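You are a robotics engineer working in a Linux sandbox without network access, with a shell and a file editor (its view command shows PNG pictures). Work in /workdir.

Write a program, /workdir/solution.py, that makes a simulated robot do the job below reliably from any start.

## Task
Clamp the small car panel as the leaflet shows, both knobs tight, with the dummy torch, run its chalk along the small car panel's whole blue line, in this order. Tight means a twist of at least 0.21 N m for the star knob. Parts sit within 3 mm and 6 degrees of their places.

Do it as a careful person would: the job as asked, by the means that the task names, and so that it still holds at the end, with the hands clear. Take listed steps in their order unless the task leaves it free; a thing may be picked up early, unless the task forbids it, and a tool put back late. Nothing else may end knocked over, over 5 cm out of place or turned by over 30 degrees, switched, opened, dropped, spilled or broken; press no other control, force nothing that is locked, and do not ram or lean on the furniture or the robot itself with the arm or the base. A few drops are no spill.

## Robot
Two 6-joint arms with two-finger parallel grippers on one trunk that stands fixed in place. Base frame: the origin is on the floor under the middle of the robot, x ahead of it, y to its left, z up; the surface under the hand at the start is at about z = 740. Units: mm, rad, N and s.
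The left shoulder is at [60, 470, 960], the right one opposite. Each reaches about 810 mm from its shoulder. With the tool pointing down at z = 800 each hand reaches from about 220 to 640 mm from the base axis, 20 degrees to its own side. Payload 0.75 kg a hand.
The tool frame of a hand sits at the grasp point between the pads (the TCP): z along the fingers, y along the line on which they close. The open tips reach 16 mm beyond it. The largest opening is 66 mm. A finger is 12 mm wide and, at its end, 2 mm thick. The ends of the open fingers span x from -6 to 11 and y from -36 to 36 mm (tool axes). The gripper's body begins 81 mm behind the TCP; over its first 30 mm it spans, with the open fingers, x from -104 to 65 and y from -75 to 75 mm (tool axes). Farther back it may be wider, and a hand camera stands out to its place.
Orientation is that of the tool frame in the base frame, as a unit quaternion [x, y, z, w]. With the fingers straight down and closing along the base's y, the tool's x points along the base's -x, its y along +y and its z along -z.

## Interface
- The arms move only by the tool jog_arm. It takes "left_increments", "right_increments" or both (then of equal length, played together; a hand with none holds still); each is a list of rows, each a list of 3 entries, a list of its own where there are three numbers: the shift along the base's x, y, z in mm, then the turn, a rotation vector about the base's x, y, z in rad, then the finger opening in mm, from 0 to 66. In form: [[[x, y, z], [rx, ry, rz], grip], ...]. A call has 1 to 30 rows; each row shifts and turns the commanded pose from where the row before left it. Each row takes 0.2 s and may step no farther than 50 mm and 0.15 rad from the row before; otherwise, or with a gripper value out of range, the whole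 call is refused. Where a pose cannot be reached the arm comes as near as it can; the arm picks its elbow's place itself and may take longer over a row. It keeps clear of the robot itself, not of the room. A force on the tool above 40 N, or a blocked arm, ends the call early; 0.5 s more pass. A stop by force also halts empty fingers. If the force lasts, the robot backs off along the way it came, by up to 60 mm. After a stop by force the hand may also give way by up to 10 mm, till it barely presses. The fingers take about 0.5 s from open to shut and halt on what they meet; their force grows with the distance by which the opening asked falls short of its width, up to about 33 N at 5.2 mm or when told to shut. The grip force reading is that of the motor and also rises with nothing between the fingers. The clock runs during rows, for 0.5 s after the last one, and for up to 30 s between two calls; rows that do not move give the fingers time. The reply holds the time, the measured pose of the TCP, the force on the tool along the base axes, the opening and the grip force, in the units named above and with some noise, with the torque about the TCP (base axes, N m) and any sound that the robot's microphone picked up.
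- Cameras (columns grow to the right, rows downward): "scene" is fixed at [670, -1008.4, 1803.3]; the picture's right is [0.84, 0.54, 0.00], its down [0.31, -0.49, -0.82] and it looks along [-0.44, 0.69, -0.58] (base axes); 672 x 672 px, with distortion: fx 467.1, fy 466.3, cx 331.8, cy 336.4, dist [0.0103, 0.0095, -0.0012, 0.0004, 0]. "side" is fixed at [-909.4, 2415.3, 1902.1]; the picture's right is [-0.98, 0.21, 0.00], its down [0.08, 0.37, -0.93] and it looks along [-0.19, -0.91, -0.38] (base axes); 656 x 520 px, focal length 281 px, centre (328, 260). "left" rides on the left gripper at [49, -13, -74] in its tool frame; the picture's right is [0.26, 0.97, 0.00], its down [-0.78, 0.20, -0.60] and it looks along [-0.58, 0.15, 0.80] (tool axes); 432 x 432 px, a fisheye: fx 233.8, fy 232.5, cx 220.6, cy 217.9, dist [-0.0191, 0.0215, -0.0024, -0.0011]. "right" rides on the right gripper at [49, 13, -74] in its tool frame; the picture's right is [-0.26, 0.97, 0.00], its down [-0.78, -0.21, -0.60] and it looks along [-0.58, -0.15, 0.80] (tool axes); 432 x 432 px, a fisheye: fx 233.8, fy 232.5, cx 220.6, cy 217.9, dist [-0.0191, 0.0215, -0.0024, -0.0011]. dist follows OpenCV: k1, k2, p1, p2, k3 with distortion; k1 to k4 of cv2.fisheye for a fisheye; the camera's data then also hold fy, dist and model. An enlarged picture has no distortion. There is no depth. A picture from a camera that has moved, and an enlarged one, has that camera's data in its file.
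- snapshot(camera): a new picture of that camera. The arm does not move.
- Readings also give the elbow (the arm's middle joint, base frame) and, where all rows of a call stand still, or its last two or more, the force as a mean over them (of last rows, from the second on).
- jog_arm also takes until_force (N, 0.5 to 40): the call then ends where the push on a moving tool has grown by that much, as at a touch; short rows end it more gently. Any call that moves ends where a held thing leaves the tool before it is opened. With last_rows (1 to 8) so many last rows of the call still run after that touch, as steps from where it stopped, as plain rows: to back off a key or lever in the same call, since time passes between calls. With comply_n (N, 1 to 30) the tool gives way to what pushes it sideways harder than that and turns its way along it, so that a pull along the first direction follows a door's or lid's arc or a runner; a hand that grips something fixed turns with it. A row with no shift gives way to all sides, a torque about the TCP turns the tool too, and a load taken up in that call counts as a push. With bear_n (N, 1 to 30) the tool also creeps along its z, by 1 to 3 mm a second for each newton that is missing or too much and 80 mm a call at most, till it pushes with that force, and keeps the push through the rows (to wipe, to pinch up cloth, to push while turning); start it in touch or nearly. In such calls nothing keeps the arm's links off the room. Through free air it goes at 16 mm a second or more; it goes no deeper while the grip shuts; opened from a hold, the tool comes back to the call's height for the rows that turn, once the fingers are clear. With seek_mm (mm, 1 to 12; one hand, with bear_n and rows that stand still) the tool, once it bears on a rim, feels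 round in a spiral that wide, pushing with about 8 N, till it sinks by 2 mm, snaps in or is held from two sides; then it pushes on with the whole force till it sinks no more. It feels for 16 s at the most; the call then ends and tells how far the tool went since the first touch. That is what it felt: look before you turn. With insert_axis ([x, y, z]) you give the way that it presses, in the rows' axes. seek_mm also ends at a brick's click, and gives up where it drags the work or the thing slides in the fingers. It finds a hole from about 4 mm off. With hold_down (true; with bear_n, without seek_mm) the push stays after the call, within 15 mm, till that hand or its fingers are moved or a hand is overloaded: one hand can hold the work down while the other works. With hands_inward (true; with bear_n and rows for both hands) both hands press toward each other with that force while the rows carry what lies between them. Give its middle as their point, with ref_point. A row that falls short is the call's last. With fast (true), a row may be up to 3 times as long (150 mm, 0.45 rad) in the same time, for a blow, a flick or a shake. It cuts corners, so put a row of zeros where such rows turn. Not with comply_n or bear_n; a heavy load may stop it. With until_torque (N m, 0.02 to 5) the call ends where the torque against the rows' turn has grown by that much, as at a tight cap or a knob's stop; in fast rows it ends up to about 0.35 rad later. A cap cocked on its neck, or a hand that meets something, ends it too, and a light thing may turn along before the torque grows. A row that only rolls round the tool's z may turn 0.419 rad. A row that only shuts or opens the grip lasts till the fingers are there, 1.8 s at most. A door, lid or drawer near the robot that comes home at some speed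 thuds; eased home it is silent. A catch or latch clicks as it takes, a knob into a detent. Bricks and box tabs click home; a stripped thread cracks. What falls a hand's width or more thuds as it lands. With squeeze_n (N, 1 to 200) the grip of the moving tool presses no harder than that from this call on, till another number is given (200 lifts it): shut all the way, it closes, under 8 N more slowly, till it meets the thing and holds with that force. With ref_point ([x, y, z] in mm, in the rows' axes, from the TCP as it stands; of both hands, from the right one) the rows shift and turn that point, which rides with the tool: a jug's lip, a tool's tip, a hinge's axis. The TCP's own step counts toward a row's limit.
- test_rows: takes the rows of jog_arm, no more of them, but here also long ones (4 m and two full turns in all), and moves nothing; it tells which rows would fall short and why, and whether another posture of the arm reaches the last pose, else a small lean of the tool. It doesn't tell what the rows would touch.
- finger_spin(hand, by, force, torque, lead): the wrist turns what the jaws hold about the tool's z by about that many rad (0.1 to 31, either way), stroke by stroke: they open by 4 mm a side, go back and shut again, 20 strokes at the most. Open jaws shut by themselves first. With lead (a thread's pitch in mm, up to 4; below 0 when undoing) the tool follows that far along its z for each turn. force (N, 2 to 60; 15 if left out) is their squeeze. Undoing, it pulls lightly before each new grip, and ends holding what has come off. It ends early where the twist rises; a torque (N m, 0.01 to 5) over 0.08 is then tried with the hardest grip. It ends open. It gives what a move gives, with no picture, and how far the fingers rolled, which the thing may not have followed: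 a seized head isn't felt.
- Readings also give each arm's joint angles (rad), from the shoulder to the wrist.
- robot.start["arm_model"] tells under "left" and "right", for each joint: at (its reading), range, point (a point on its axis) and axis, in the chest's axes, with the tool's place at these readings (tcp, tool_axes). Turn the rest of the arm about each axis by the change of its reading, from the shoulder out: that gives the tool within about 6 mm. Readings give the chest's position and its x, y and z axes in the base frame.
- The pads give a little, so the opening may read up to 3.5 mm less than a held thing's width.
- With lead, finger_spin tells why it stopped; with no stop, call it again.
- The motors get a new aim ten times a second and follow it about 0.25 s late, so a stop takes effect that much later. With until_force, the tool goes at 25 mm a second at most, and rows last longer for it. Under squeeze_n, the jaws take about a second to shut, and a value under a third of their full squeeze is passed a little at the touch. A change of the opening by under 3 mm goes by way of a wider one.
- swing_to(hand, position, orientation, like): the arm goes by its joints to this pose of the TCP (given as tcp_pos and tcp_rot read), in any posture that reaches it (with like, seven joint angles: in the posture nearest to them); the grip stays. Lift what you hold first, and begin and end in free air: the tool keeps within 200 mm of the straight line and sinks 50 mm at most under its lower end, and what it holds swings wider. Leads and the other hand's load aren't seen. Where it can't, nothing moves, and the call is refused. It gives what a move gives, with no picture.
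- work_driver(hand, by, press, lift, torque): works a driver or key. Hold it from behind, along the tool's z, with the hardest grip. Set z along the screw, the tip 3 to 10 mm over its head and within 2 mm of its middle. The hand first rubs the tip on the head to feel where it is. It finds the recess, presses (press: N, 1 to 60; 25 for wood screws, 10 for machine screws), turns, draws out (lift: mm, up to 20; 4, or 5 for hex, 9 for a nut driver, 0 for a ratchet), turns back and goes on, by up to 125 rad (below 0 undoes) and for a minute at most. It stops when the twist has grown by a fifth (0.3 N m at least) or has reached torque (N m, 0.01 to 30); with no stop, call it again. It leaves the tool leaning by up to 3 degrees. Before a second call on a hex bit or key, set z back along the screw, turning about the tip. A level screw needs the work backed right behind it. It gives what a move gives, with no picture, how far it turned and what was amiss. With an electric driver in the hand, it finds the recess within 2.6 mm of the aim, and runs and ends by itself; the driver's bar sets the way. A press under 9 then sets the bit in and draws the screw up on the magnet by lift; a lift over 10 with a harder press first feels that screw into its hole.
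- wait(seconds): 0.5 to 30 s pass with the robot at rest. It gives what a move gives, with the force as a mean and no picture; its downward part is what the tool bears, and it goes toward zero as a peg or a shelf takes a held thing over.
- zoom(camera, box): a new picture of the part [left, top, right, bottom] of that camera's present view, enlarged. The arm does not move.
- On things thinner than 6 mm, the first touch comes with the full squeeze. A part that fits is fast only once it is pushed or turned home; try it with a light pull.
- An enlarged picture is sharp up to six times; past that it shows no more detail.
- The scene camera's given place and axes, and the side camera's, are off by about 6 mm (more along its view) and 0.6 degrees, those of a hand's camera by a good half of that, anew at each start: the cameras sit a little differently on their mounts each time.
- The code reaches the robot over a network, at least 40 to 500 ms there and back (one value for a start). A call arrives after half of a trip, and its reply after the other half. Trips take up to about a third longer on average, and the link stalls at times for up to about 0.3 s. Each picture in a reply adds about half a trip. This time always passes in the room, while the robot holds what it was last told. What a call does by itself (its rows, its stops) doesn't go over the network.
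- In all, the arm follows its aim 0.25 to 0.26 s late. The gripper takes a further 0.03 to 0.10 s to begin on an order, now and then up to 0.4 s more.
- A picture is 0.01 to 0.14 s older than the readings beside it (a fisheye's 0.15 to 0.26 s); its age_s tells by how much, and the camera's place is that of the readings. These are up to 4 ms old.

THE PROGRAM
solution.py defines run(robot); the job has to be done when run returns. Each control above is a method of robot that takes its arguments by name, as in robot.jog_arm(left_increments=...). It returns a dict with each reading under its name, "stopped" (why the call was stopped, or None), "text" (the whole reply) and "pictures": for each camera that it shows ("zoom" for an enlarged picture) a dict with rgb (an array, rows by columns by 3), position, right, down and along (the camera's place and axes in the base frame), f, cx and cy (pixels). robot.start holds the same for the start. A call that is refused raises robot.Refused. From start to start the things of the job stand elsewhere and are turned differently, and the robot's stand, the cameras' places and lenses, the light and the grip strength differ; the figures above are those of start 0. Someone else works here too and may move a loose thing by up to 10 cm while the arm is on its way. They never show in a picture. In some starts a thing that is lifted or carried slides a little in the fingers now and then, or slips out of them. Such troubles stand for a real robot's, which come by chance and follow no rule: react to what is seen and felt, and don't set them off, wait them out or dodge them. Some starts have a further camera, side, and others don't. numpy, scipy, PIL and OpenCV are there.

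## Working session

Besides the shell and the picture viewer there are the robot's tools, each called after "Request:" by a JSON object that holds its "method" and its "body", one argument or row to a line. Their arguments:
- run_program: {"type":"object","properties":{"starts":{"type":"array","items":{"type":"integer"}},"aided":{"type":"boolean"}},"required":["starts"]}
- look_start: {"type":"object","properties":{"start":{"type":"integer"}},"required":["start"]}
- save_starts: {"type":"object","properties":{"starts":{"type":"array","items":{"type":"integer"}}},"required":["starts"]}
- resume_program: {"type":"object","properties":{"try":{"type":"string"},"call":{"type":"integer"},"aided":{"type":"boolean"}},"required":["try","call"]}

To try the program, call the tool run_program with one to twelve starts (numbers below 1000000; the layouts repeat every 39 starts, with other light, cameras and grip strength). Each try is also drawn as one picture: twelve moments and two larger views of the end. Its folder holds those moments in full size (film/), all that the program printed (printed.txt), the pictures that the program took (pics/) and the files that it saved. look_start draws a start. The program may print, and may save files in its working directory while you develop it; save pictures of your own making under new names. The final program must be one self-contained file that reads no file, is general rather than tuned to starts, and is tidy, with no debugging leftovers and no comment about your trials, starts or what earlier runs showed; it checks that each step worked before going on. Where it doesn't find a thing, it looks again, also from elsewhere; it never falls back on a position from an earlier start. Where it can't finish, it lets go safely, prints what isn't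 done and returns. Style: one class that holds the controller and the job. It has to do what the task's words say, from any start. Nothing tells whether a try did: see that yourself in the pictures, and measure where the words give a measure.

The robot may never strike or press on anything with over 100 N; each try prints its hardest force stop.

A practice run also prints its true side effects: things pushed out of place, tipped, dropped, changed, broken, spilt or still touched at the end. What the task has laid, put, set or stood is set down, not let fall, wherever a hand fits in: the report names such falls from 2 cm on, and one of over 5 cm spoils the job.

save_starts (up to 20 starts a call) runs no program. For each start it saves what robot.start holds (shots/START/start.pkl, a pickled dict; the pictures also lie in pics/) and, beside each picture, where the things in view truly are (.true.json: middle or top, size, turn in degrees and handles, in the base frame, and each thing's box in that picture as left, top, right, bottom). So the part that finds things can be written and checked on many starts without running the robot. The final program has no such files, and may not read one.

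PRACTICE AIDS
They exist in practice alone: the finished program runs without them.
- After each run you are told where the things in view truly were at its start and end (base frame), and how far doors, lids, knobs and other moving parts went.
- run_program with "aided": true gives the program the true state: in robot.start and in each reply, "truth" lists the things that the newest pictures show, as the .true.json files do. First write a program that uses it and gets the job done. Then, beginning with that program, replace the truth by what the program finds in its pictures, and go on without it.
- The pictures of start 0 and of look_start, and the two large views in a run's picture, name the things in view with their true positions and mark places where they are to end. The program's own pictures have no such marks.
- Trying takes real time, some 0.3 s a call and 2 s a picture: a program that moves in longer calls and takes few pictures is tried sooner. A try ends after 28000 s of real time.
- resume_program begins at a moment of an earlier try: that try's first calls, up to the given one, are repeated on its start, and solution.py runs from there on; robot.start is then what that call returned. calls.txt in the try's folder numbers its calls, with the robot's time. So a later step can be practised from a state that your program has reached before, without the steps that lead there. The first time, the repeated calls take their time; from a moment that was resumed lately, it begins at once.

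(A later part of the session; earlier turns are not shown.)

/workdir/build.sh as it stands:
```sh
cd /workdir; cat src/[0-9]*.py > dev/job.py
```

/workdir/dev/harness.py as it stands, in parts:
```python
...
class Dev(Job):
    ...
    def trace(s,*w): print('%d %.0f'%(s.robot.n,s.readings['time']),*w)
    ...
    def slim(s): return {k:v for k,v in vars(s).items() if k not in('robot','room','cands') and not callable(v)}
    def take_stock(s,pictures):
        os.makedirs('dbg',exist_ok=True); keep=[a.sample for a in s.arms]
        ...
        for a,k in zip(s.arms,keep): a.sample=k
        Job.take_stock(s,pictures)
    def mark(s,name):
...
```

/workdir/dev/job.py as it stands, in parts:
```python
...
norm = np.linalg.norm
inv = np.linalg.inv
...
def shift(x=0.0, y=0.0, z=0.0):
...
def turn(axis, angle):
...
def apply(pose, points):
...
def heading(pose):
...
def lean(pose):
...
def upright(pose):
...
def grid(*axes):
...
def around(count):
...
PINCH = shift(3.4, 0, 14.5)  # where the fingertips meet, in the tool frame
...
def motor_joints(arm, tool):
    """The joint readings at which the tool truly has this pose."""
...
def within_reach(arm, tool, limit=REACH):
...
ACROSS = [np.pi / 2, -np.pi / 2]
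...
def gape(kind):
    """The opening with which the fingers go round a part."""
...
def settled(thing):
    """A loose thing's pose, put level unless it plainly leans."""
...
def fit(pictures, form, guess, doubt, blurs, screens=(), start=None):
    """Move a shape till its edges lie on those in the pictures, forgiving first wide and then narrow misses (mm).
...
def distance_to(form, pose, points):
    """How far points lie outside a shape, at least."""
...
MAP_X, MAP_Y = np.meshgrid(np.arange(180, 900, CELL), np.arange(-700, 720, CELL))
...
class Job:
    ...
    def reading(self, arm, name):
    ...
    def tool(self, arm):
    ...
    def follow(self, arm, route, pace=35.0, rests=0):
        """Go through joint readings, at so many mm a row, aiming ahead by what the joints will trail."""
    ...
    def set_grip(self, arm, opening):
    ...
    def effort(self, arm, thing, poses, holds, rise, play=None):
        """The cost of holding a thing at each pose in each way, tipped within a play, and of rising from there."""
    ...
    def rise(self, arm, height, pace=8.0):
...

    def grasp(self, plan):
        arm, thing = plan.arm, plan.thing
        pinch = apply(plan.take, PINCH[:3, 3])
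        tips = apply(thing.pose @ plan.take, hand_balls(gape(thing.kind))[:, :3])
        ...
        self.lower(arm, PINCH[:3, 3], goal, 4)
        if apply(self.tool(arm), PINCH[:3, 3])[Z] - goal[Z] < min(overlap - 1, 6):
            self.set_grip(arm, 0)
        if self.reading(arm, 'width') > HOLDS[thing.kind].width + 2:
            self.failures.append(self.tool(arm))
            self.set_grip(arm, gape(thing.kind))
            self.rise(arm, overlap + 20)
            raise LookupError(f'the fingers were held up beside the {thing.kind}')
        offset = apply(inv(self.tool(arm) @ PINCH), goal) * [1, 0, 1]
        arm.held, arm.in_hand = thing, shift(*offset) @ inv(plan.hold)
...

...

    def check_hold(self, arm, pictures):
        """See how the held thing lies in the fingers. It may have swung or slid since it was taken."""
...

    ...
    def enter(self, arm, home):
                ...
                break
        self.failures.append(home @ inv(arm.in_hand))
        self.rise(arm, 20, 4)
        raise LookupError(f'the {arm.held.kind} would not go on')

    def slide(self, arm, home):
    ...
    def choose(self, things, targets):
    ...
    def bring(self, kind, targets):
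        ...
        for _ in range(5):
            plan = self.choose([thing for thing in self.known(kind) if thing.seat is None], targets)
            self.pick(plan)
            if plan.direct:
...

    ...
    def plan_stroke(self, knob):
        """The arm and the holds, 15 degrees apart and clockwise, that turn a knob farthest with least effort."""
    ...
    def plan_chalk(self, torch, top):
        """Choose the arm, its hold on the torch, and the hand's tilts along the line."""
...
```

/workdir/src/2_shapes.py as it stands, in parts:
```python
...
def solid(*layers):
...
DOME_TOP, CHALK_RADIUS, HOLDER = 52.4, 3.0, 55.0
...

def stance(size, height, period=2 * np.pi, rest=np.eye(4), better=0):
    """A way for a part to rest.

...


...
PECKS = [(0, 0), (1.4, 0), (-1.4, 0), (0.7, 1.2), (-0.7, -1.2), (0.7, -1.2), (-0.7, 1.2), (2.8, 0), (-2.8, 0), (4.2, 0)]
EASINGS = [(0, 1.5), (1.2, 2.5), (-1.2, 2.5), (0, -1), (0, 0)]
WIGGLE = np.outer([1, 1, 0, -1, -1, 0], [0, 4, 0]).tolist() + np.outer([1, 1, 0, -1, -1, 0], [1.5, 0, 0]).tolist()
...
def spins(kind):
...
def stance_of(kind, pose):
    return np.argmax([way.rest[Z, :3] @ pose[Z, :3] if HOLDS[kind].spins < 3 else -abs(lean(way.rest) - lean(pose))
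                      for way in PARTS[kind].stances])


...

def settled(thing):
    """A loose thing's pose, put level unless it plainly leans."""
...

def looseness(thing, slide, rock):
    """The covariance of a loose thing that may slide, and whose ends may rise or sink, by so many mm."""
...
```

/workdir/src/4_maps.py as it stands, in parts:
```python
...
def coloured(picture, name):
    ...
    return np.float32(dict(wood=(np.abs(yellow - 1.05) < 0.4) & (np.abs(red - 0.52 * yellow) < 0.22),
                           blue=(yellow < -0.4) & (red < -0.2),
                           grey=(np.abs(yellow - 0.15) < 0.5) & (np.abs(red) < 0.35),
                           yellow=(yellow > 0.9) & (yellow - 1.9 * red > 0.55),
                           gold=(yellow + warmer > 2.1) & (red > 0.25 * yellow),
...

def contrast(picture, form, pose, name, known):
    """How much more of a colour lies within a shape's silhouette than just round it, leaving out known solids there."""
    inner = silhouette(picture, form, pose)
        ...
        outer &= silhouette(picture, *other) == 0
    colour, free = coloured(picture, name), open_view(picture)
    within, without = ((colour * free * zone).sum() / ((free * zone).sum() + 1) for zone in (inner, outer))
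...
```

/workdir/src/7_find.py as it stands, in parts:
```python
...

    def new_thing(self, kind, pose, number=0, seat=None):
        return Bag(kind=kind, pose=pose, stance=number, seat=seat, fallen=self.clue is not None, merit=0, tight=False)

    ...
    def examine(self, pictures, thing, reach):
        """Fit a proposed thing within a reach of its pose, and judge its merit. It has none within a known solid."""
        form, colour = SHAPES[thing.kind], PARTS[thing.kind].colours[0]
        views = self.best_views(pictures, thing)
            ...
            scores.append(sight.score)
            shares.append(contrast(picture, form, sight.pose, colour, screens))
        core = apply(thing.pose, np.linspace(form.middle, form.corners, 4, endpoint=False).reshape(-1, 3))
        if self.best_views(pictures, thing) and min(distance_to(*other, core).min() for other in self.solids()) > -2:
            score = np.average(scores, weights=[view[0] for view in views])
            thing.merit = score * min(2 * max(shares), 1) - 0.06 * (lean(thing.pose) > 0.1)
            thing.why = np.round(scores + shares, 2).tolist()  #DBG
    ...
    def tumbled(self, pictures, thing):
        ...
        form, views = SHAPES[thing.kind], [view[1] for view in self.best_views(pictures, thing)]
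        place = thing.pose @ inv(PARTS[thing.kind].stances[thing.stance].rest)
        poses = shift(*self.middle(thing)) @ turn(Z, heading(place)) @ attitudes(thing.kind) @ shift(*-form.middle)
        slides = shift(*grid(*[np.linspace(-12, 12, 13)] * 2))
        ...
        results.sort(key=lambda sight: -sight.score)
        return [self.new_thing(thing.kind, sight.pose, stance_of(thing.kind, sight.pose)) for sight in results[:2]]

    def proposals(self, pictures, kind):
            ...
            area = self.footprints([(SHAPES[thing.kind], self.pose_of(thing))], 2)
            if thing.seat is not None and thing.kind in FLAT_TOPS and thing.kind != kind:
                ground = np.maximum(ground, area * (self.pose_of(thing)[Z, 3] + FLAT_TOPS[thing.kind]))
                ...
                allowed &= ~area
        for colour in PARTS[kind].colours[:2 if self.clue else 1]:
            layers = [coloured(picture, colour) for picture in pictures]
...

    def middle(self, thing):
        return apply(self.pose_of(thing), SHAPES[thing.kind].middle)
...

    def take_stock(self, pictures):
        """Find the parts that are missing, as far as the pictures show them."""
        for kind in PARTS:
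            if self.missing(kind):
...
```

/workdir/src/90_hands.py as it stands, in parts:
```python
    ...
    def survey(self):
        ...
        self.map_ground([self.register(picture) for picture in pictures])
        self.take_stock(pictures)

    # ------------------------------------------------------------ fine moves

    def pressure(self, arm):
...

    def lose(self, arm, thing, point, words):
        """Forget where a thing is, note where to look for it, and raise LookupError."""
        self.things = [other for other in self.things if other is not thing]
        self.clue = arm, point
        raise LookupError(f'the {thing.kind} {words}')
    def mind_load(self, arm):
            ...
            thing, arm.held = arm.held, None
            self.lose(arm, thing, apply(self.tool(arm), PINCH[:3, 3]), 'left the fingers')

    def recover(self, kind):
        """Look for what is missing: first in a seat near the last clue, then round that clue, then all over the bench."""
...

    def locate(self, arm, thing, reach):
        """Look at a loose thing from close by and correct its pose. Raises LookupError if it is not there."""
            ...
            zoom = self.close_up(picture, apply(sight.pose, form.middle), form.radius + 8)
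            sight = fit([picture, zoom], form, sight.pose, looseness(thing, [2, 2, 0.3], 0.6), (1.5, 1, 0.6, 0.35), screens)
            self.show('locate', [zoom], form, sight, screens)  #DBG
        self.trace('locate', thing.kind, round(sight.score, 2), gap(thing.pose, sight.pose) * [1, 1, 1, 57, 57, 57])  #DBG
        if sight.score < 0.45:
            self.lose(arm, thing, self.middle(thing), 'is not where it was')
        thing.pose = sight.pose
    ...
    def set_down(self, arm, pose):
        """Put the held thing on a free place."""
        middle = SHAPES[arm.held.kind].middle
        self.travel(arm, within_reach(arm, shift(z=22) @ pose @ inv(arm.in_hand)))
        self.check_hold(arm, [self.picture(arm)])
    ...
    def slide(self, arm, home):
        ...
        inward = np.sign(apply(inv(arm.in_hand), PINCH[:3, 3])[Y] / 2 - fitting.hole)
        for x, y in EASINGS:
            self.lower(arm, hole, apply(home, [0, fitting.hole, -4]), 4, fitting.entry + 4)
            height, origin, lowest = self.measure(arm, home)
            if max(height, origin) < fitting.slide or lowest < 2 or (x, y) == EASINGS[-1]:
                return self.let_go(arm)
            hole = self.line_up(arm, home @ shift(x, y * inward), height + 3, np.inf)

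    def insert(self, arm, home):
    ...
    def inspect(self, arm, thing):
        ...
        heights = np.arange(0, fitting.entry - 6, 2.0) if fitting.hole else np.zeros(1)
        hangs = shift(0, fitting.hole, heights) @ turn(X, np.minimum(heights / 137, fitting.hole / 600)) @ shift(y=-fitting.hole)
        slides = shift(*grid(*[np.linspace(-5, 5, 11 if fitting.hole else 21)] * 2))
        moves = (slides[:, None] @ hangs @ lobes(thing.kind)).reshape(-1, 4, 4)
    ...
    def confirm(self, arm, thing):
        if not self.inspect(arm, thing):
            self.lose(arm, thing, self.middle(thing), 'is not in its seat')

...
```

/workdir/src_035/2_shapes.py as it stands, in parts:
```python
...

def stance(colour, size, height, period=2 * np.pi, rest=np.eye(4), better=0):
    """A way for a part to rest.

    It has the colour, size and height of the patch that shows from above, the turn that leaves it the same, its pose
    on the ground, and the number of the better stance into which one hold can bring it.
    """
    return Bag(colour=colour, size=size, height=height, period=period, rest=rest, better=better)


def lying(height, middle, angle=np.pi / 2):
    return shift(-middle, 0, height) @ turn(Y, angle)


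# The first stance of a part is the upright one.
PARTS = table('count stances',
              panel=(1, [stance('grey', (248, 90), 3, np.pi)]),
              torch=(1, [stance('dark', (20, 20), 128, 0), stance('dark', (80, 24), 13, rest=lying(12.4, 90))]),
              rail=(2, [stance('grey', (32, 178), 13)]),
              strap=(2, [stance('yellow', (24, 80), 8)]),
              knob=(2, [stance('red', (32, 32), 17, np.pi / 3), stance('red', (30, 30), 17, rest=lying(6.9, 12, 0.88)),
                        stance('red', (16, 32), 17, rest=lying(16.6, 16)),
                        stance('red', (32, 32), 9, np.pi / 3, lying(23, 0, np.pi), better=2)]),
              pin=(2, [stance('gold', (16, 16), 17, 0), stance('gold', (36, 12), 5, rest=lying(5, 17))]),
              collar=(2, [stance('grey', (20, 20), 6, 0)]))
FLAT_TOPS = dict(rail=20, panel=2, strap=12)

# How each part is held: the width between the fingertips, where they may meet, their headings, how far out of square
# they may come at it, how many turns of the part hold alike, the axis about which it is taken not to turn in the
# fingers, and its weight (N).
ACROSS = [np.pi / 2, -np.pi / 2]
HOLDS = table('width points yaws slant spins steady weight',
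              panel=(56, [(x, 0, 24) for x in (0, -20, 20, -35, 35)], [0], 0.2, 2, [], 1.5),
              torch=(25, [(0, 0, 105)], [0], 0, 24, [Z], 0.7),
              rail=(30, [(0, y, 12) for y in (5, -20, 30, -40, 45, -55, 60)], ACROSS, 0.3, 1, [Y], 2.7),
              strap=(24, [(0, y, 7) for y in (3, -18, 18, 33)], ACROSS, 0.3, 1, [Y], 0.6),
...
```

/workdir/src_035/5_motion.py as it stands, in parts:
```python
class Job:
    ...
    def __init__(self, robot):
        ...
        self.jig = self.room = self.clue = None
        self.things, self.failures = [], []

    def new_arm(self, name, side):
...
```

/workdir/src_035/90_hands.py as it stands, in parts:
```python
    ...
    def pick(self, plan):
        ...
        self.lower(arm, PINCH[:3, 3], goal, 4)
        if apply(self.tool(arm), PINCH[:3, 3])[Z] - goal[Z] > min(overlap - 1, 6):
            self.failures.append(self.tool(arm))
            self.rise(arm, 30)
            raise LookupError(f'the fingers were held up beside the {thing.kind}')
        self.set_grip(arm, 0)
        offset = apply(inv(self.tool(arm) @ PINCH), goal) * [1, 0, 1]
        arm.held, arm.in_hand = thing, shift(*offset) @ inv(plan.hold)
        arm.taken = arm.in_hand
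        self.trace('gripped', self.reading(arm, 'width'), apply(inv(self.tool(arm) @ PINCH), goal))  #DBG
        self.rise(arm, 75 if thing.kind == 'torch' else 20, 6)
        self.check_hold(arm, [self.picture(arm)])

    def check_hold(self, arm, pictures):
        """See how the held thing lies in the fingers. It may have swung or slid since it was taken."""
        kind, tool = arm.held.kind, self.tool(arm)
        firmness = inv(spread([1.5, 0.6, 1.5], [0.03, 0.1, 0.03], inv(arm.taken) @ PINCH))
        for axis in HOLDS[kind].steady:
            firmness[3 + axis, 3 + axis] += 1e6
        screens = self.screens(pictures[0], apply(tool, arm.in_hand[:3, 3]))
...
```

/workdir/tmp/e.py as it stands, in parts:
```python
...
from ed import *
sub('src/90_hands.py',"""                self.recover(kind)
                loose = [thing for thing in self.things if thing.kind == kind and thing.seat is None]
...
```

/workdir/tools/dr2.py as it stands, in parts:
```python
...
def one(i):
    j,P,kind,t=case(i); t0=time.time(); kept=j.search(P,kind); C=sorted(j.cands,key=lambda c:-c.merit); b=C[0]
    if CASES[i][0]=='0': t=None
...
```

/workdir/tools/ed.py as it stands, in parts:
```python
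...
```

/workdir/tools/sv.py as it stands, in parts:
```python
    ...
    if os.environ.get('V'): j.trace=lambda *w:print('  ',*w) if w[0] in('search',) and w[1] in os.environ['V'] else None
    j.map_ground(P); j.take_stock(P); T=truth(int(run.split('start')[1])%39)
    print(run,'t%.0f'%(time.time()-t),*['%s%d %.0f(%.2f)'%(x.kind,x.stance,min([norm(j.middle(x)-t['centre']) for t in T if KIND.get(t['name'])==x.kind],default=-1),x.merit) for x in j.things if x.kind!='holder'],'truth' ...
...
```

View /workdir/tmp/a.png

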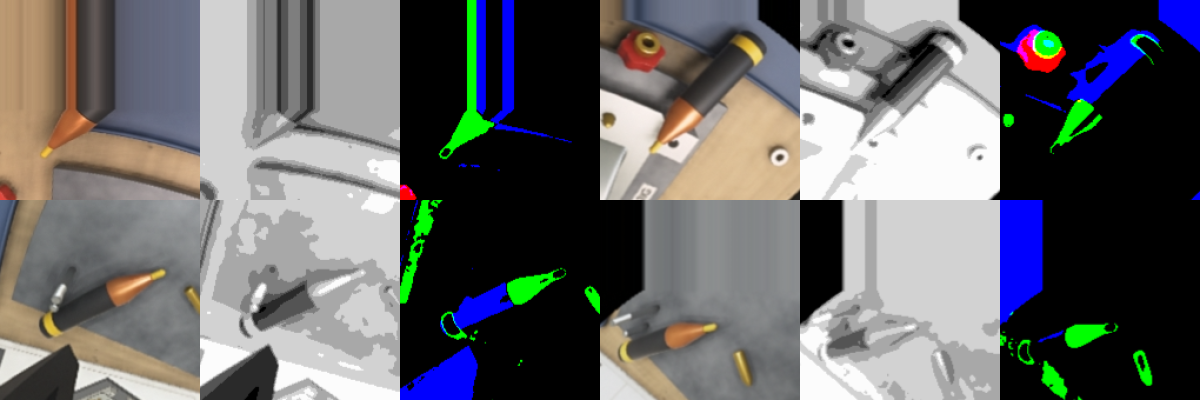

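```bash
cd /workdir/tools && python3 - <<'E'
from ed import *
cut('src/2_shapes.py','def stance(','FLAT_TOPS','''def stance(colour, size, height, period=2 * np.pi, rest=np.eye(4), better=0):
    """A way for a part to rest.

    It has the colour, size and height of a patch that shows from above, the turn that leaves it the same, its pose on
    the ground, and the number of the better stance into which one hold can bring it (None if it must be pushed over).
    """
    return Bag(colour=colour, size=size, height=height, period=period, rest=rest, better=better)


def lying(height, middle, angle=np.pi / 2):
    return shift(-middle, 0, height) @ turn(Y, angle)


def edgewise(colour, width, length, height):
    return [stance(colour, (height, length), width - 4, rest=lying(width / 2, side * height, side * np.pi), better=None)
            for side in (0.5, -0.5)]


# The first stance of a part is the upright one. Grey parts have it twice, to be told on a grey ground too.
PARTS = table('count colours stances',
              panel=(1, ['grey'], [stance('grey', (248, 90), 3, np.pi),
                                   stance('ink', (130, 16), 42, np.pi, turn(Z, -0.14))]),
              torch=(1, ['dark', 'gold'], [stance('dark', (20, 20), 128, 0),
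                                           stance('gold', (36, 18), 14, rest=lying(12.4, 33))]),
              rail=(2, ['grey'], [stance('grey', (32, 178), 13), stance('pale', (32, 178), 18),
                                  *edgewise('pale', 30, 178, 20)]),
              strap=(2, ['yellow'], [stance('yellow', (24, 80), 8), *edgewise('yellow', 24, 80, 12)]),
              knob=(2, ['red'], [stance('red', (32, 32), 17, np.pi / 3),
                                 stance('red', (30, 30), 17, rest=lying(6.9, 12, 0.88)),
                                 stance('red', (16, 32), 17, rest=lying(16.6, 16)),
                                 stance('red', (32, 32), 9, np.pi / 3, lying(23, 0, np.pi), better=2)]),
              pin=(2, ['gold'], [stance('gold', (16, 16), 17, 0), stance('gold', (36, 12), 5, rest=lying(5, 17))]),
              collar=(2, ['grey'], [stance('grey', (20, 20), 6, 0), stance('shade', (8, 8), 6, 0)]))
''')
sub('src/2_shapes.py',"np.argmax([way.rest[Z, :3] @ pose[Z, :3] if HOLDS[kind].spins < 3 else -abs(lean(way.rest) - lean(pose))\n                      for way in PARTS[kind].stances])",
"np.argmax([way.rest[Z, :3] @ pose[Z, :3] if HOLDS[kind].spins < 3 else -abs(lean(way.rest) - lean(pose))\n                      for way in PARTS[kind].stances])")
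sub('src/4_maps.py',"def contrast(picture, form, pose, name, known):","def contrast(picture, form, pose, names, known):",
"How much more of a colour lies","How much more of some colours lies",
"colour, free = coloured(picture, name), open_view(picture)","colour, free = np.max([coloured(picture, name) for name in names], 0), open_view(picture)",
"                           blue=(yellow < -0.4) & (red < -0.2),\n","                           blue=(yellow < -0.4) & (red < -0.2),\n                           ink=yellow - 1.3 * red < -0.8,\n")
cut('src/7_find.py','        for colour in PARTS[kind].colours[:2','    def middle(','''        for number, way in enumerate(PARTS[kind].stances[:None if self.surveyed else 1]):
            layers = [coloured(picture, way.colour) for picture in pictures]
            mask = overlay(pictures, layers, ground + way.height)[..., 0]
            yaws = around(1 if way.period <= np.pi else 2 if way.size[0] != way.size[1] else 6)
            for place in rectangles(mask, *way.size, min(0.63 * max(way.size), 10), 4 if max(way.size) > 30 else 8, allowed):
                for pose in shift(z=ground[cell_of(place[:2, 3])]) @ place @ turn(Z, yaws) @ way.rest:
                    yield self.new_thing(kind, pose)

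    def search(self, pictures, kind):
        """The parts of a kind that the pictures show and that are not known yet, the likeliest first.

        A doubtful one becomes the clue for a closer look.
        """
        found = [self.examine(pictures, thing, 14) for thing in self.proposals(pictures, kind)]
        found.sort(key=lambda thing: -thing.merit)
        bar, kept = 0.57, []
        if self.surveyed and len(pictures) == 3 and found and found[0].merit < 0.7:
            bar = 0.57 if 'grey' in PARTS[kind].colours else 0.47
            found += [self.examine(pictures, other, 3) for thing in found[:4] for other in self.tumbled(pictures, thing)]
        self.cands = found  #DBG
        self.trace('search', kind, *[(c.pose[:2, 3].round().tolist(), int(c.stance), round(float(c.merit), 2)) for c in found if c.merit > .45])  #DBG
        for thing in sorted(found, key=lambda thing: -thing.merit):
            if not self.has_room(thing, kept):
                continue
            if thing.merit > bar:
                kept.append(thing)
            elif thing.merit > 0.25 and self.clue is None:
                self.clue = self.middle(thing)
        return kept

    def has_room(self, thing, others):
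        """Whether a thing's core stays out of the table, the known solids and some other things."""
        form = SHAPES[thing.kind]
        core = apply(thing.pose, np.linspace(form.middle, form.corners, 4, endpoint=False).reshape(-1, 3))
        solids = self.solids(*self.known('holder')) + [(SHAPES[other.kind], other.pose) for other in others]
        return core[:, Z].min() > self.table - 4 and all(distance_to(*one, core).min() > -2.5 for one in solids)

''')
sub('src/7_find.py',"""        core = apply(thing.pose, np.linspace(form.middle, form.corners, 4, endpoint=False).reshape(-1, 3))
        if self.best_views(pictures, thing) and min(distance_to(*other, core).min() for other in self.solids()) > -2:
""","        if views:\n"," It has none within a known solid.","",
"form, colour = SHAPES[thing.kind], PARTS[thing.kind].colours[0]","form, colours = SHAPES[thing.kind], PARTS[thing.kind].colours",
"sight.pose, colour, screens","sight.pose, colours, screens",
"- 0.06 * (lean(thing.pose) > 0.1)","- (0.14 if 'grey' in colours else 0.06) * (lean(thing.pose) > 0.4)",
"""        place = thing.pose @ inv(PARTS[thing.kind].stances[thing.stance].rest)
        poses =""","""        if len(views) < 2:
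            return []
        place = thing.pose @ inv(PARTS[thing.kind].stances[thing.stance].rest)
        poses =""",
"[self.new_thing(thing.kind, sight.pose, stance_of(thing.kind, sight.pose)) for","[self.new_thing(thing.kind, sight.pose) for",
"""    def new_thing(self, kind, pose, number=0, seat=None):
        return Bag(kind=kind, pose=pose, stance=number, seat=seat, fallen=self.clue is not None, merit=0, tight=False)""",
"""    def new_thing(self, kind, pose, seat=None):
        return Bag(kind=kind, pose=pose, stance=stance_of(kind, pose), seat=seat, fallen=self.surveyed, merit=0, tight=False)""")
sub('src/5_motion.py',"        self.things, self.failures = [], []\n","        self.things, self.failures, self.surveyed = [], [], False\n")
sub('src/90_hands.py',"""        self.take_stock(pictures)

    # ----""","""        self.take_stock(pictures)
        self.surveyed, self.clue = True, None

    # ----""",
"def lose(self, arm, thing, point, words):","def lose(self, thing, point, words):","self.clue = arm, point","self.clue = point",
"self.lose(arm, thing, apply(","self.lose(thing, apply(","self.lose(arm, thing, self.middle(thing), 'is not where","self.lose(thing, self.middle(thing), 'is not where",
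"self.lose(arm, thing, self.middle(thing), 'is not in","self.lose(thing, self.middle(thing), 'is not in")
cut('src/90_hands.py','    def recover(','    def locate(','''    def follow_clue(self, kind):
        """Look for a missing part in the seats near the clue, then round the clue."""
        point, self.clue, pictures = self.clue, None, []
        arm = min(self.arms, key=lambda arm: norm(point - arm.shoulder) + 150 * arm.parked)
        for seat in self.free_seats(kind) if SEATS[kind].place else ():
            thing = self.new_thing(kind, self.jig @ seat, seat)
            if self.missing(kind) and norm(thing.pose[:2, 3] - point[:2]) < 75 and self.inspect(arm, thing):
                self.things.append(thing)
        for angles in ((0.1, 0, 0), (0.3, 0.3, 1.3), (0.3, -0.3, -1.3)):
            if self.missing(kind):
                self.clue = None
                pictures.append(self.look_at(arm, point, 190, *angles))
                self.take_stock(pictures, [kind])

    def recover(self, kind):
        """Find the missing parts of a kind, by the clues and by looking all over the bench."""
        sweeps = [(arm, roll) for roll in (0.9, -0.9) for arm in sorted(self.arms, key=lambda arm: arm.parked)]
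        for sweep in [None, *sweeps]:
            if sweep and self.missing(kind):
                self.take_stock(self.sweep(*sweep), [kind])
            for _ in range(2):
                if self.clue is not None and self.missing(kind):
                    self.follow_clue(kind)
            self.clue = None
        if self.missing(kind):
            raise RuntimeError(f'a {kind} is nowhere to be seen')

''')
sub('src/90_hands.py',"        self.take_stock(pictures)\n        self.surveyed","        self.take_stock(pictures, PARTS)\n        self.surveyed")
sub('src/7_find.py',"""    def take_stock(self, pictures):
        \"\"\"Find the parts that are missing, as far as the pictures show them.\"\"\"
        for kind in PARTS:""","""    def take_stock(self, pictures, kinds):
        \"\"\"Find the missing parts of some kinds, as far as the pictures show them.\"\"\"
        for kind in kinds:""")
sub('dev/harness.py',"def take_stock(s,pictures):","def take_stock(s,pictures,kinds):","Job.take_stock(s,pictures)","Job.take_stock(s,pictures,kinds)")
sub('tools/sv.py',"j.T=T\n","j.T=T; j.surveyed=bool(j.things)\n","j.take_stock(P);","j.take_stock(P,PARTS);")
sub('tools/dr2.py',"C=sorted(j.cands,key=lambda c:-c.merit); b=C[0]","C=sorted([c for c in j.cands if j.has_room(c,[])],key=lambda c:-c.merit); b=C[0]")
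E
cd .. && sh build.sh && cd tools && time python3 dr2.py | sort -n
```

```text
0 pin 6s best 0.50 1 [525.1  13.6 761.8] lean 95 None [0.63, 0.53, 0.51, 0.46, 0.54, 0.63] next [0.07]
1 strap 6s best 0.88 0 [532.8  86.5 761.1] lean 0 None [0.91, 0.86, 0.87, 0.97, 0.94, 0.78] next [0.16]
2 torch 9s best 0.31 1 [482.5 175.9 753. ] lean 90 None [0.35, 0.25, 0.54, 0.45, 0.57, 0.18] next [0.23]
3 rail 17s best 0.82 0 [507.7 101.2 804.1] lean 13 None [0.85, 0.8, 0.8, 0.27, 0.94, 0.82] next [0.49]
4 panel 11s best 0.85 0 [501.5  50.5 828. ] lean 17 None [0.87, 0.86, 0.79, 0.63, 0.88, 0.39] next [0.39]
5 collar 1s best 0.84 0 [ 4.7 -1.6 -1.4] lean 0 0 [0.82, 0.88, 0.79, 1.0, 1.0, 1.0] next [0.29]
6 pin 5s best 0.52 1 [ 7.2 -1.  -2.9] lean 90 90 [0.58, 0.53, 0.7, 0.44, 0.5, 0.19] next [0.41]
7 torch 7s best 0.08 0 [-248.1  181.3   43.9] lean 0 93 [0.26, 0.15] next [0.06]
8 rail 15s best 0.68 2 [ 5.9 -4.1 -1.6] lean 89 91 [0.91, 0.85, 0.68, 0.78, 0.71, 0.89] next [0.49]
9 rail 15s best 0.59 2 [ 15.6  49.3 -11. ] lean 89 24 [0.76, 0.78, 0.61, 0.64, 0.78, 0.84] next [0.49]
10 panel 9s best 0.85 0 [ 5.1 -2.  -2.5] lean 15 15 [0.86, 0.87, 0.81, 0.76, 0.7, 0.35] next [0.3]
11 knob 4s best 0.50 0 [-1.4 -2.7 -7.7] lean 2 137 [0.51, 0.45, 0.56, 0.61, 0.68, 0.55] next [0.16]
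12 strap 11s best 0.59 2 [-1.2 -5.1 -3.4] lean 90 90 [0.66, 0.63, 0.67, 0.81, 0.73, 0.86] next [0.26]
13 collar 2s best 0.74 0 [ 0.7 -1.5 -4.3] lean 6 0 [0.76, 0.78, 0.63, 1.0, 1.0, 1.0] next [0.5]
14 torch 9s best 0.67 1 [-0.8 -3.6 -2.5] lean 105 105 [0.77, 0.75, 0.64, 0.18, 0.5, 0.47] next [0.23]
15 knob 5s best 0.84 0 [-1.2 -1.6 -0.5] lean 1 0 [0.86, 0.85, 0.8, 0.97, 0.97, 0.94] next [0.31]
16 strap 4s best 0.67 2 [-1.9 -1.1  1.3] lean 90 82 [0.71, 0.72, 0.75, 0.96, 0.97, 0.92] next [0.45]
18 collar 3s best 0.55 0 [-127.5  -75.5   -0.6] lean 3 0 [0.56, 0.53, 0.07, 0.58] next [0.53]
real	1m11.358s
user	2m17.243s
sys	0m0.894s
```

View /workdir/tmp/a.png

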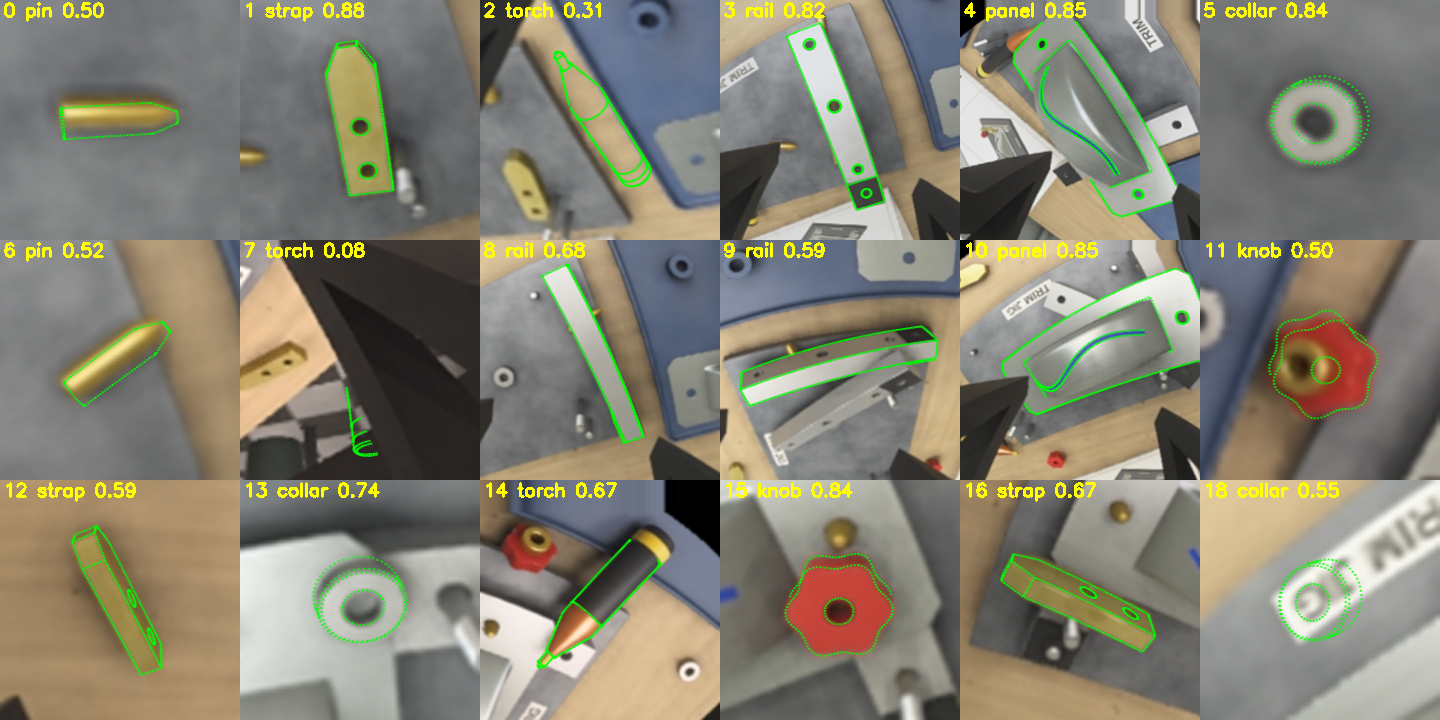

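```bash
cd /workdir/tools && python3 - <<'E'
from ed import *
sub('src/7_find.py',"""        bar, kept = 0.57, []
        if self.surveyed and len(pictures) == 3 and found and found[0].merit < 0.7:
            bar = 0.57 if 'grey' in PARTS[kind].colours else 0.47
""","""        bar, kept = 0.68 if self.surveyed else 0.57, []
        if self.surveyed and len(pictures) == 3 and found and found[0].merit <= bar:
            bar = 0.6 if 'grey' in PARTS[kind].colours else 0.47
""","""        found = [self.examine(pictures, thing, 14) for thing in self.proposals(pictures, kind)]
        found.sort(key=lambda thing: -thing.merit)
""","""        found = [self.examine(pictures, thing, 14) for thing in self.proposals(pictures, kind)]
        found = sorted((thing for thing in found if self.apart(thing, self.known(kind))), key=lambda thing: -thing.merit)
""","if not self.has_room(thing, kept):","if not self.apart(thing, self.known(kind) + kept) or self.buried(thing):")
cut('src/7_find.py','    def has_room(','    def middle(','''    def apart(self, thing, others):
        return all(norm(self.middle(thing) - self.middle(other)) > 20 for other in others)

    def buried(self, thing):
        """Whether a thing's core would lie in the table or in a known solid."""
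        form = SHAPES[thing.kind]
        core = apply(thing.pose, np.linspace(form.middle, form.corners, 4, endpoint=False).reshape(-1, 3))
        gaps = [distance_to(*one, core).min() for one in self.solids(*self.known('holder'))]
        return min(core[:, Z].min() - self.table, *gaps) < -4.5

''')
sub('tools/dr2.py',"j.has_room(c,[])","not j.buried(c)")
E
cd .. && sh build.sh && cd tools && cat > x5.py <<'E'
from dr import *
j,P,kind,t=case(7); print([(j.middle(t).round().tolist(),int(t.stance)) for t in j.proposals(P,'torch') if t.stance]); j.search(P,'torch'); print([(j.middle(t),t.stance,round(t.merit,2),getattr(t,'why',''),j.buried(t)) for t in sorted(j.cands,key=lambda t:-t.merit)[:3]])
m=overlay(P,[coloured(p,'gold') for p in P],j.ground+14)[...,0]; im=overlay(P,[p.image for p in P],j.ground+14)
save('/workdir/tmp/a.png',mosaic([np.uint8(m*255)[150:450,50:300],np.uint8(im)[150:450,50:300]],2))
E
python3 x5.py; python3 dr2.py 11 3 >/tmp/o; cat /tmp/o; python3 x5.py > /dev/null
```

```text
[([357.0, 122.0, 752.0], 1), ([331.0, 66.0, 752.0], 1), ([577.0, -138.0, 757.0], 1), ([631.0, -170.0, 757.0], 1), ([362.0, 160.0, 752.0], 1), ([346.0, 100.0, 752.0], 1), ([468.0, 194.0, 767.0], 1), ([484.0, 134.0, 767.0], 1)]
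[(array([352.9,  94.4, 768.6]), np.int64(1), np.float64(0.53), [0.57, 0.66, 0.49, 0.11], np.False_), (array([348.8,  97.3, 765.2]), np.int64(1), np.float64(0.53), [0.55, 0.68, 0.49, 0.12], np.True_), (array([332.4, 135.7, 740.4]), np.int64(1), np.float64(0.46), [0.52, 0.52, 0.1, 0.55], np.True_)]
11 knob 9s best 0.60 3 [ 0.2 -3.7 -3.7] lean 140 137 [0.62, 0.61, 0.82, 0.64, 0.71, 0.62] next [0.16]
3 rail 14s best 0.82 0 [507.7 101.2 804.1] lean 13 None [0.85, 0.8, 0.8, 0.27, 0.94, 0.82] next [0.49]
```

View /workdir/tmp/a.png

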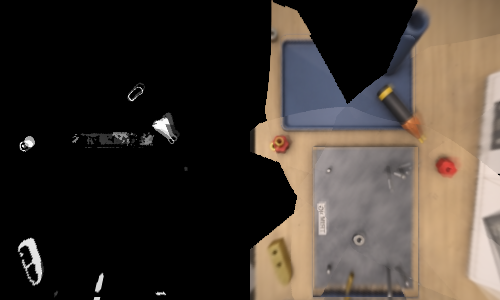

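```bash
cd /workdir/tools && python3 - <<'E'
from ed import *
sub('src/2_shapes.py',"stance('gold', (36, 18), 14, rest=lying(12.4, 33))","stance('gold', (22, 22), 14, rest=lying(12.4, 37))")
sub('src/7_find.py',"yaws = around(1 if way.period <= np.pi else 2 if way.size[0] != way.size[1] else 6)","yaws = around(1 if way.period <= np.pi else 2 if way.size[0] != way.size[1] else int(SHAPES[kind].radius / 3))",
"""            thing.merit = score * min(2 * max(shares), 1) - (0.14 if 'grey' in colours else 0.06) * (lean(thing.pose) > 0.4)
""","""            thing.merit = score * min(2 * max(shares), 1) - 0.07 * thing.fallen * (len(pictures[:3]) - len(views))
            if lean(thing.pose) > 0.4:
                thing.merit -= 0.14 if 'grey' in colours else 0.06
""")
# pushing over
sub('src/90_hands.py',"""    def grasp(self, plan):
        arm, thing = plan.arm, plan.thing
""","""    def straddle(self, plan):
        \"\"\"Bring the open fingers round a thing. Gives the point on it where they should meet.\"\"\"
        arm, thing = plan.arm, plan.thing
""","""        if apply(self.tool(arm), PINCH[:3, 3])[Z] - goal[Z] < min(overlap - 1, 6):
            self.set_grip(arm, 0)
        if self.reading(arm, 'width') > HOLDS[thing.kind].width + 2:
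            self.failures.append(self.tool(arm))
            self.set_grip(arm, gape(thing.kind))
            self.rise(arm, overlap + 20)
            raise LookupError(f'the fingers were held up beside the {thing.kind}')
""","""        if apply(self.tool(arm), PINCH[:3, 3])[Z] - goal[Z] > min(overlap - 1, 6):
            self.back_off(arm, f'the fingers were held up beside the {thing.kind}')
        return goal

    def back_off(self, arm, words):
        \"\"\"Note a hand's pose as one to avoid, rise from it, and raise LookupError.\"\"\"
        self.failures.append(self.tool(arm))
        self.rise(arm, 30, 5)
        raise LookupError(words)

    def grasp(self, plan):
        arm, thing = plan.arm, plan.thing
        goal = self.straddle(plan)
        self.set_grip(arm, 0)
        if self.reading(arm, 'width') > HOLDS[thing.kind].width + 2:
            self.set_grip(arm, gape(thing.kind))
            self.back_off(arm, f'the fingers shut on more than the {thing.kind}')
""","""        self.failures.append(home @ inv(arm.in_hand))
        self.rise(arm, 20, 4)
        raise LookupError(f'the {arm.held.kind} would not go on')
""","""        self.failures.append(home @ inv(arm.in_hand))
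        self.back_off(arm, f'the {arm.held.kind} would not go on')
""","""    def check_hold(self""","""    def push_over(self, thing):
        \"\"\"Straddle a part that lies on its side and push its upper edge over. Raises LookupError to have it found anew.\"\"\"
        half, _, height = SHAPES[thing.kind].corners.max(0)
        side = np.sign(thing.pose[Z, X])
        yaw, tilt = grid(ACROSS, around(80))
        top = shift(side * (half - 6), 0, height / 2) @ turn(Y, side * np.pi / 2)
        takes = top @ turn(Z, yaw) @ turn(Y, np.pi - tilt) @ inv(PINCH)
        costs = np.array([self.effort(arm, thing, settled(thing), takes, 30) for arm in self.arms])
        if np.isinf(costs.min()):
            raise RuntimeError(f'no hand can right the {thing.kind}')
        arm, take = self.arms[costs.min(1).argmin()], takes[costs.min(0).argmin()]
        self.straddle(Bag(arm=arm, thing=thing, take=take))
        sweep = -thing.pose[:2, Z] * (gape(thing.kind) / 2 + height)
        self.follow(arm, [motor_joints(arm, within_reach(arm, shift(*sweep) @ self.tool(arm)))], 5, rests=2)
        self.rise(arm, 40)
        self.lose(thing, self.middle(thing), 'lay on its side')

    def check_hold(self""",
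"""            plan = self.choose([thing for thing in self.known(kind) if thing.seat is None], targets)
""","""            loose = [thing for thing in self.known(kind) if thing.seat is None]
            for thing in loose:
                if PARTS[kind].stances[thing.stance].better is None:
                    self.push_over(thing)
            plan = self.choose(loose, targets)
""")
E
cd .. && sh build.sh && cd tools && python3 dr2.py 7 14 2 0 6; python3 x4.py | sed -n '7,9p;30,31p'; grep -n "failures" ../dev/job.py
```

```text
7 torch 41s best 0.75 1 [ 5.8 -1.9  0.8] lean 90 93 [0.81, 0.81, 0.79, 0.52, 0.74, 0.51] next [0.31]
14 torch 50s best 0.67 1 [-0.8 -3.7 -2.5] lean 105 105 [0.77, 0.75, 0.64, 0.18, 0.5, 0.47] next [0.49]
0 pin 6s best 0.50 1 [525.1  13.6 761.8] lean 95 None [0.63, 0.53, 0.51, 0.46, 0.54, 0.63] next [0.07]
6 pin 5s best 0.52 1 [ 7.2 -1.  -2.9] lean 90 90 [0.58, 0.53, 0.7, 0.44, 0.5, 0.19] next [0.27]
2 torch 64s best 0.32 1 [457.9 177.8 758.6] lean 90 None [0.38, 0.28, 0.49, 0.52, 0.44, 0.39] next [0.31]
800:        self.things, self.failures, self.surveyed = [], [], False
1228:        for tool in self.failures:
1325:        self.failures.append(goal)
1520:        self.failures.append(self.tool(arm))
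1686:        self.failures.append(home @ inv(arm.in_hand))Traceback (most recent call last):
  File "/workdir/tools/x4.py", line 10, in <module>
    th=th[0] if th else min((j.new_thing(d['kind'],j.jig@s,seat=s) for s in j.free_seats(d['kind'])),key=lambda t:norm(t.pose[:3,3]-d['sight'].pose[:3,3]))
                        ~~~^^^^^^^^^^^^^^^^^^^^^^^^^^^^^^^^^^^^^^^^^^^^^^^^^^^^^^^^^^^^^^^^^^^^^^^^^^^^^^^^^^^^^^^^^^^^^^^^^^^^^^^^^^^^^^^^^^^^^^^^^^^^^^^^
  File "/workdir/tools/x4.py", line 10, in <genexpr>
    th=th[0] if th else min((j.new_thing(d['kind'],j.jig@s,seat=s) for s in j.free_seats(d['kind'])),key=lambda t:norm(t.pose[:3,3]-d['sight'].pose[:3,3]))
                             ~~~~~~~~~~~^^^^^^^^^^^^^^^^^^^^^^^^^^
  File "/workdir/dev/job.py", line 1012, in new_thing
    return Bag(kind=kind, pose=pose, stance=stance_of(kind, pose), seat=seat, fallen=self.surveyed, merit=0, tight=False)
                                                                                     ^^^^^^^^^^^^^
AttributeError: 'Job' object has no attribute 'surveyed'. Did you mean: 'survey'?
```

```bash
cd /workdir/tools && python3 - <<'E'
from ed import *
sub('src/7_find.py',"""            for place in rectangles(mask, *way.size, min(0.63 * max(way.size), 10), 4 if max(way.size) > 30 else 8, allowed):
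""","""            count = 8 if max(way.size) < 22 else 4
            for place in rectangles(mask, *way.size, min(0.63 * max(way.size), 10), count, allowed):
""","""            if lean(thing.pose) > 0.4:
                thing.merit -= 0.14 if 'grey' in colours else 0.06
""","""            thing.merit -= 0.03 * leans(thing) + (0.13 if 'grey' in colours else 0.05) * (lean(thing.pose) > 0.4)
""")
cut('src/2_shapes.py','def settled(','def looseness','''def leans(thing):
    return lean(thing.pose @ inv(PARTS[thing.kind].stances[thing.stance].rest)) > 0.06


def settled(thing):
    """A loose thing's pose, put level unless it plainly leans."""
    rest = PARTS[thing.kind].stances[thing.stance].rest
    return thing.pose if leans(thing) else upright(thing.pose @ inv(rest)) @ rest


''')
sub('src/90_hands.py',"""            sight = fit([picture, zoom], form, sight.pose, looseness(thing, [2, 2, 0.3], 0.6), (1.5, 1, 0.6, 0.35), screens)
""","""            doubt = looseness(thing, [2, 2, 0.3], 2.5 if leans(thing) else 0.6)
            sight = fit([picture, zoom], form, sight.pose, doubt, (1.5, 1, 0.6, 0.35), screens)
""","""        hangs = shift(0, fitting.hole, heights) @ turn(X, np.minimum(heights / 137, fitting.hole / 600)) @ shift(y=-fitting.hole)
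""","""        droops = np.minimum(heights / 137, fitting.hole / 30 / np.minimum(fitting.entry - heights, 20))
        hangs = shift(0, fitting.hole, heights) @ turn(X, droops) @ shift(y=-fitting.hole)
""","""        for x, y in EASINGS:
""","""        for easing in [*EASINGS, None]:
""","""            if max(height, origin) < fitting.slide or lowest < 2 or (x, y) == EASINGS[-1]:
                return self.let_go(arm)
            hole = self.line_up(arm, home @ shift(x, y * inward), height + 3, np.inf)
""","""            if height > fitting.entry - 2:
                self.back_off(arm, f'the {arm.held.kind} came off its guide')
            if max(height, origin) < fitting.slide or lowest < 2 or easing is None:
                return self.let_go(arm)
            hole = self.line_up(arm, home @ shift(easing[X], easing[Y] * inward), height + 3, np.inf)
""","""        middle = SHAPES[arm.held.kind].middle
""","""        middle, arm.held.seat = SHAPES[arm.held.kind].middle, None
""")
sub('src/2_shapes.py',"(0, -1), (0, 0)]","(0, -1)]")
E
cd .. && sh build.sh && cd tools && cat > fz.py <<'E'
from t4 import *
def play(j):
    out=[]
    for kind,seat in list(SEATS.items())[:6]:
        n=0
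        while j.free_seats(kind):
            loose=[t for t in j.known(kind) if t.seat is None]; F=j.free_seats(kind); n+=1
            if not loose: j.things.append(Bag(kind=kind,pose=j.jig@F[0],seat=F[0],stance=0)); continue
            try:
                if n>6: raise RuntimeError
                p=j.choose(loose,j.jig@np.concatenate([s@spins(kind) for s in F]))
            except RuntimeError: out.append(kind.upper()+'!!'); loose[0].seat=F[0]; loose[0].pose=j.jig@F[0]; continue
            if p.cost>9: out.append('%s:%s%.0f/%.0f%s'%(kind[:2],p.arm.name[0].upper(),tilt_of(p.hold),p.cost,'' if p.direct else '>'))
            p.thing.pose=p.goal
            if p.direct: p.thing.seat=inv(j.jig)@p.goal
    for k in j.known('knob'):
        try: j.plan_stroke(k)
        except RuntimeError: out.append('STROKE!!')
    try: c=j.plan_chalk(j.known('torch')[0],j.jig@shift(*SEATS['panel'].place)@shift(z=DOME_TOP)).cost-7; out+=['ch%.0f'%c]*int(c>9)
    except RuntimeError: out.append('CHALK!!')
    return out
def one(i):
    rng=np.random.default_rng(i); s=int(rng.integers(20)); j=world(s); old=j.footprints(j.solids()[:1],0); j.bench=MAP_X>275
    busy=j.footprints(j.solids()[1:],12)|j.trays|~j.bare|(MAP_X<290)
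    for _ in range(3000):
        j.jig=shift(rng.uniform(400,630),rng.uniform(-100,130),740)@turn(Z,rng.uniform(-np.pi,np.pi)); new=j.footprints(j.solids()[:1],0)
        if not (new&busy).any(): break
    else: return
    j.ground+=PLATE*(1.*new-old); j.map_heights()
    print(i,s,j.jig[:2,3].round(),round(np.degrees(heading(j.jig))),*play(j),flush=True)
if __name__=='__main__':
    from multiprocessing import Pool
    Pool(2).map(one,eval(sys.argv[1]),1)
E
time python3 fz.py "range(40)"
```

```text
1 9 [518.  73.] -127
2 16 [548.  -6.] 6 RAIL!! pi:L18/18> pi:R54/16 STRAP!!
0 17 [587. 110.] 38 pi:L41/10 pa:L32/11
3 16 [535.   8.] 98
4 14 [608.  10.] -25 RAIL!! PIN!! STRAP!! COLLAR!! KNOB!! STROKE!!
5 13 [503.  84.] -95 STRAP!!
6 8 [625.  90.] 103 PIN!!
8 14 [600. -10.] -22 RAIL!! pi:R54/16 STRAP!! COLLAR!! KNOB!! STROKE!!
7 18 [545.  18.] -1 RAIL!! pi:R59/17 STRAP!!
10 15 [594.  -2.] 164 RAIL!! PIN!! STRAP!!
9 8 [565. 111.] 130 pi:L45/11
11 2 [515.  38.] -170 STRAP!!
12 12 [612. 102.] -157 ra:L9/10> pi:L45/11 STRAP!! COLLAR!! kn:L54/21 STROKE!! CHALK!!
14 3 [548.  26.] 94
13 17 [527.  66.] 19 pi:L41/10
15 18 [588. -21.] -164 RAIL!! PIN!! PANEL!! STRAP!! COLLAR!! kn:R27/14> kn:R59/11 STROKE!!
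17 14 [541.  69.] -174 RAIL!! STRAP!! co:R45/34> co:L-45/31 STROKE!!
16 10 [559. 120.] 175 RAIL!! STRAP!! co:R18/15> co:L45/13
18 17 [614.  66.] 55 pi:L18/10> pi:L41/11 pa:L18/15> pa:R54/12
19 11 [613.   0.] -33 ra:L5/11> pi:R54/16 st:L18/10> STRAP!! COLLAR!! KNOB!! STROKE!!
20 17 [627.  60.] -18 RAIL!! PIN!! STRAP!! COLLAR!! KNOB!! STROKE!!
21 6 [545. 126.] -28 RAIL!! pi:L41/9 STRAP!!
22 15 [593. -88.] 20 RAIL!! pi:L18/19> pi:R54/16 STRAP!! COLLAR!! kn:R27/100> kn:R59/98 STROKE!!
24 7 [459.  52.] -91
23 0 [565.   7.] -105 pa:L45/9
26 17 [578.  61.] -95 pi:L45/10> st:R18/12> st:R45/9
25 10 [544.  39.] -154 st:R5/13> st:L50/10
28 13 [604.  76.] -168 RAIL!! pi:L50/13 STRAP!! COLLAR!! KNOB!! STROKE!!
29 18 [581.  42.] 174 RAIL!! PIN!! STRAP!! COLLAR!! kn:R27/9> STROKE!!
27 0 [553.  19.] 25 pi:L54/15 PANEL!!
31 10 [441. 125.] -71
30 2 [541.  71.] 2 RAIL!! pi:L45/11 st:R36/17> st:L45/14
32 17 [553.  23.] 175 RAIL!! pi:L50/14 STRAP!!
34 1 [525. 121.] 95 pi:L50/11>
33 17 [594.  76.] 5 RAIL!! PIN!! STRAP!!
35 2 [597. -24.] 158 RAIL!! PIN!!
36 7 [471.  89.] -3
38 4 [465.  76.] -179
37 3 [595.  61.] -92 pi:L18/10> st:R9/20> st:R45/17
39 19 [585.  78.] 4 RAIL!! pi:L54/15 STRAP!!
real	7m1.760s
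user	13m34.807s
sys	0m16.903s
```

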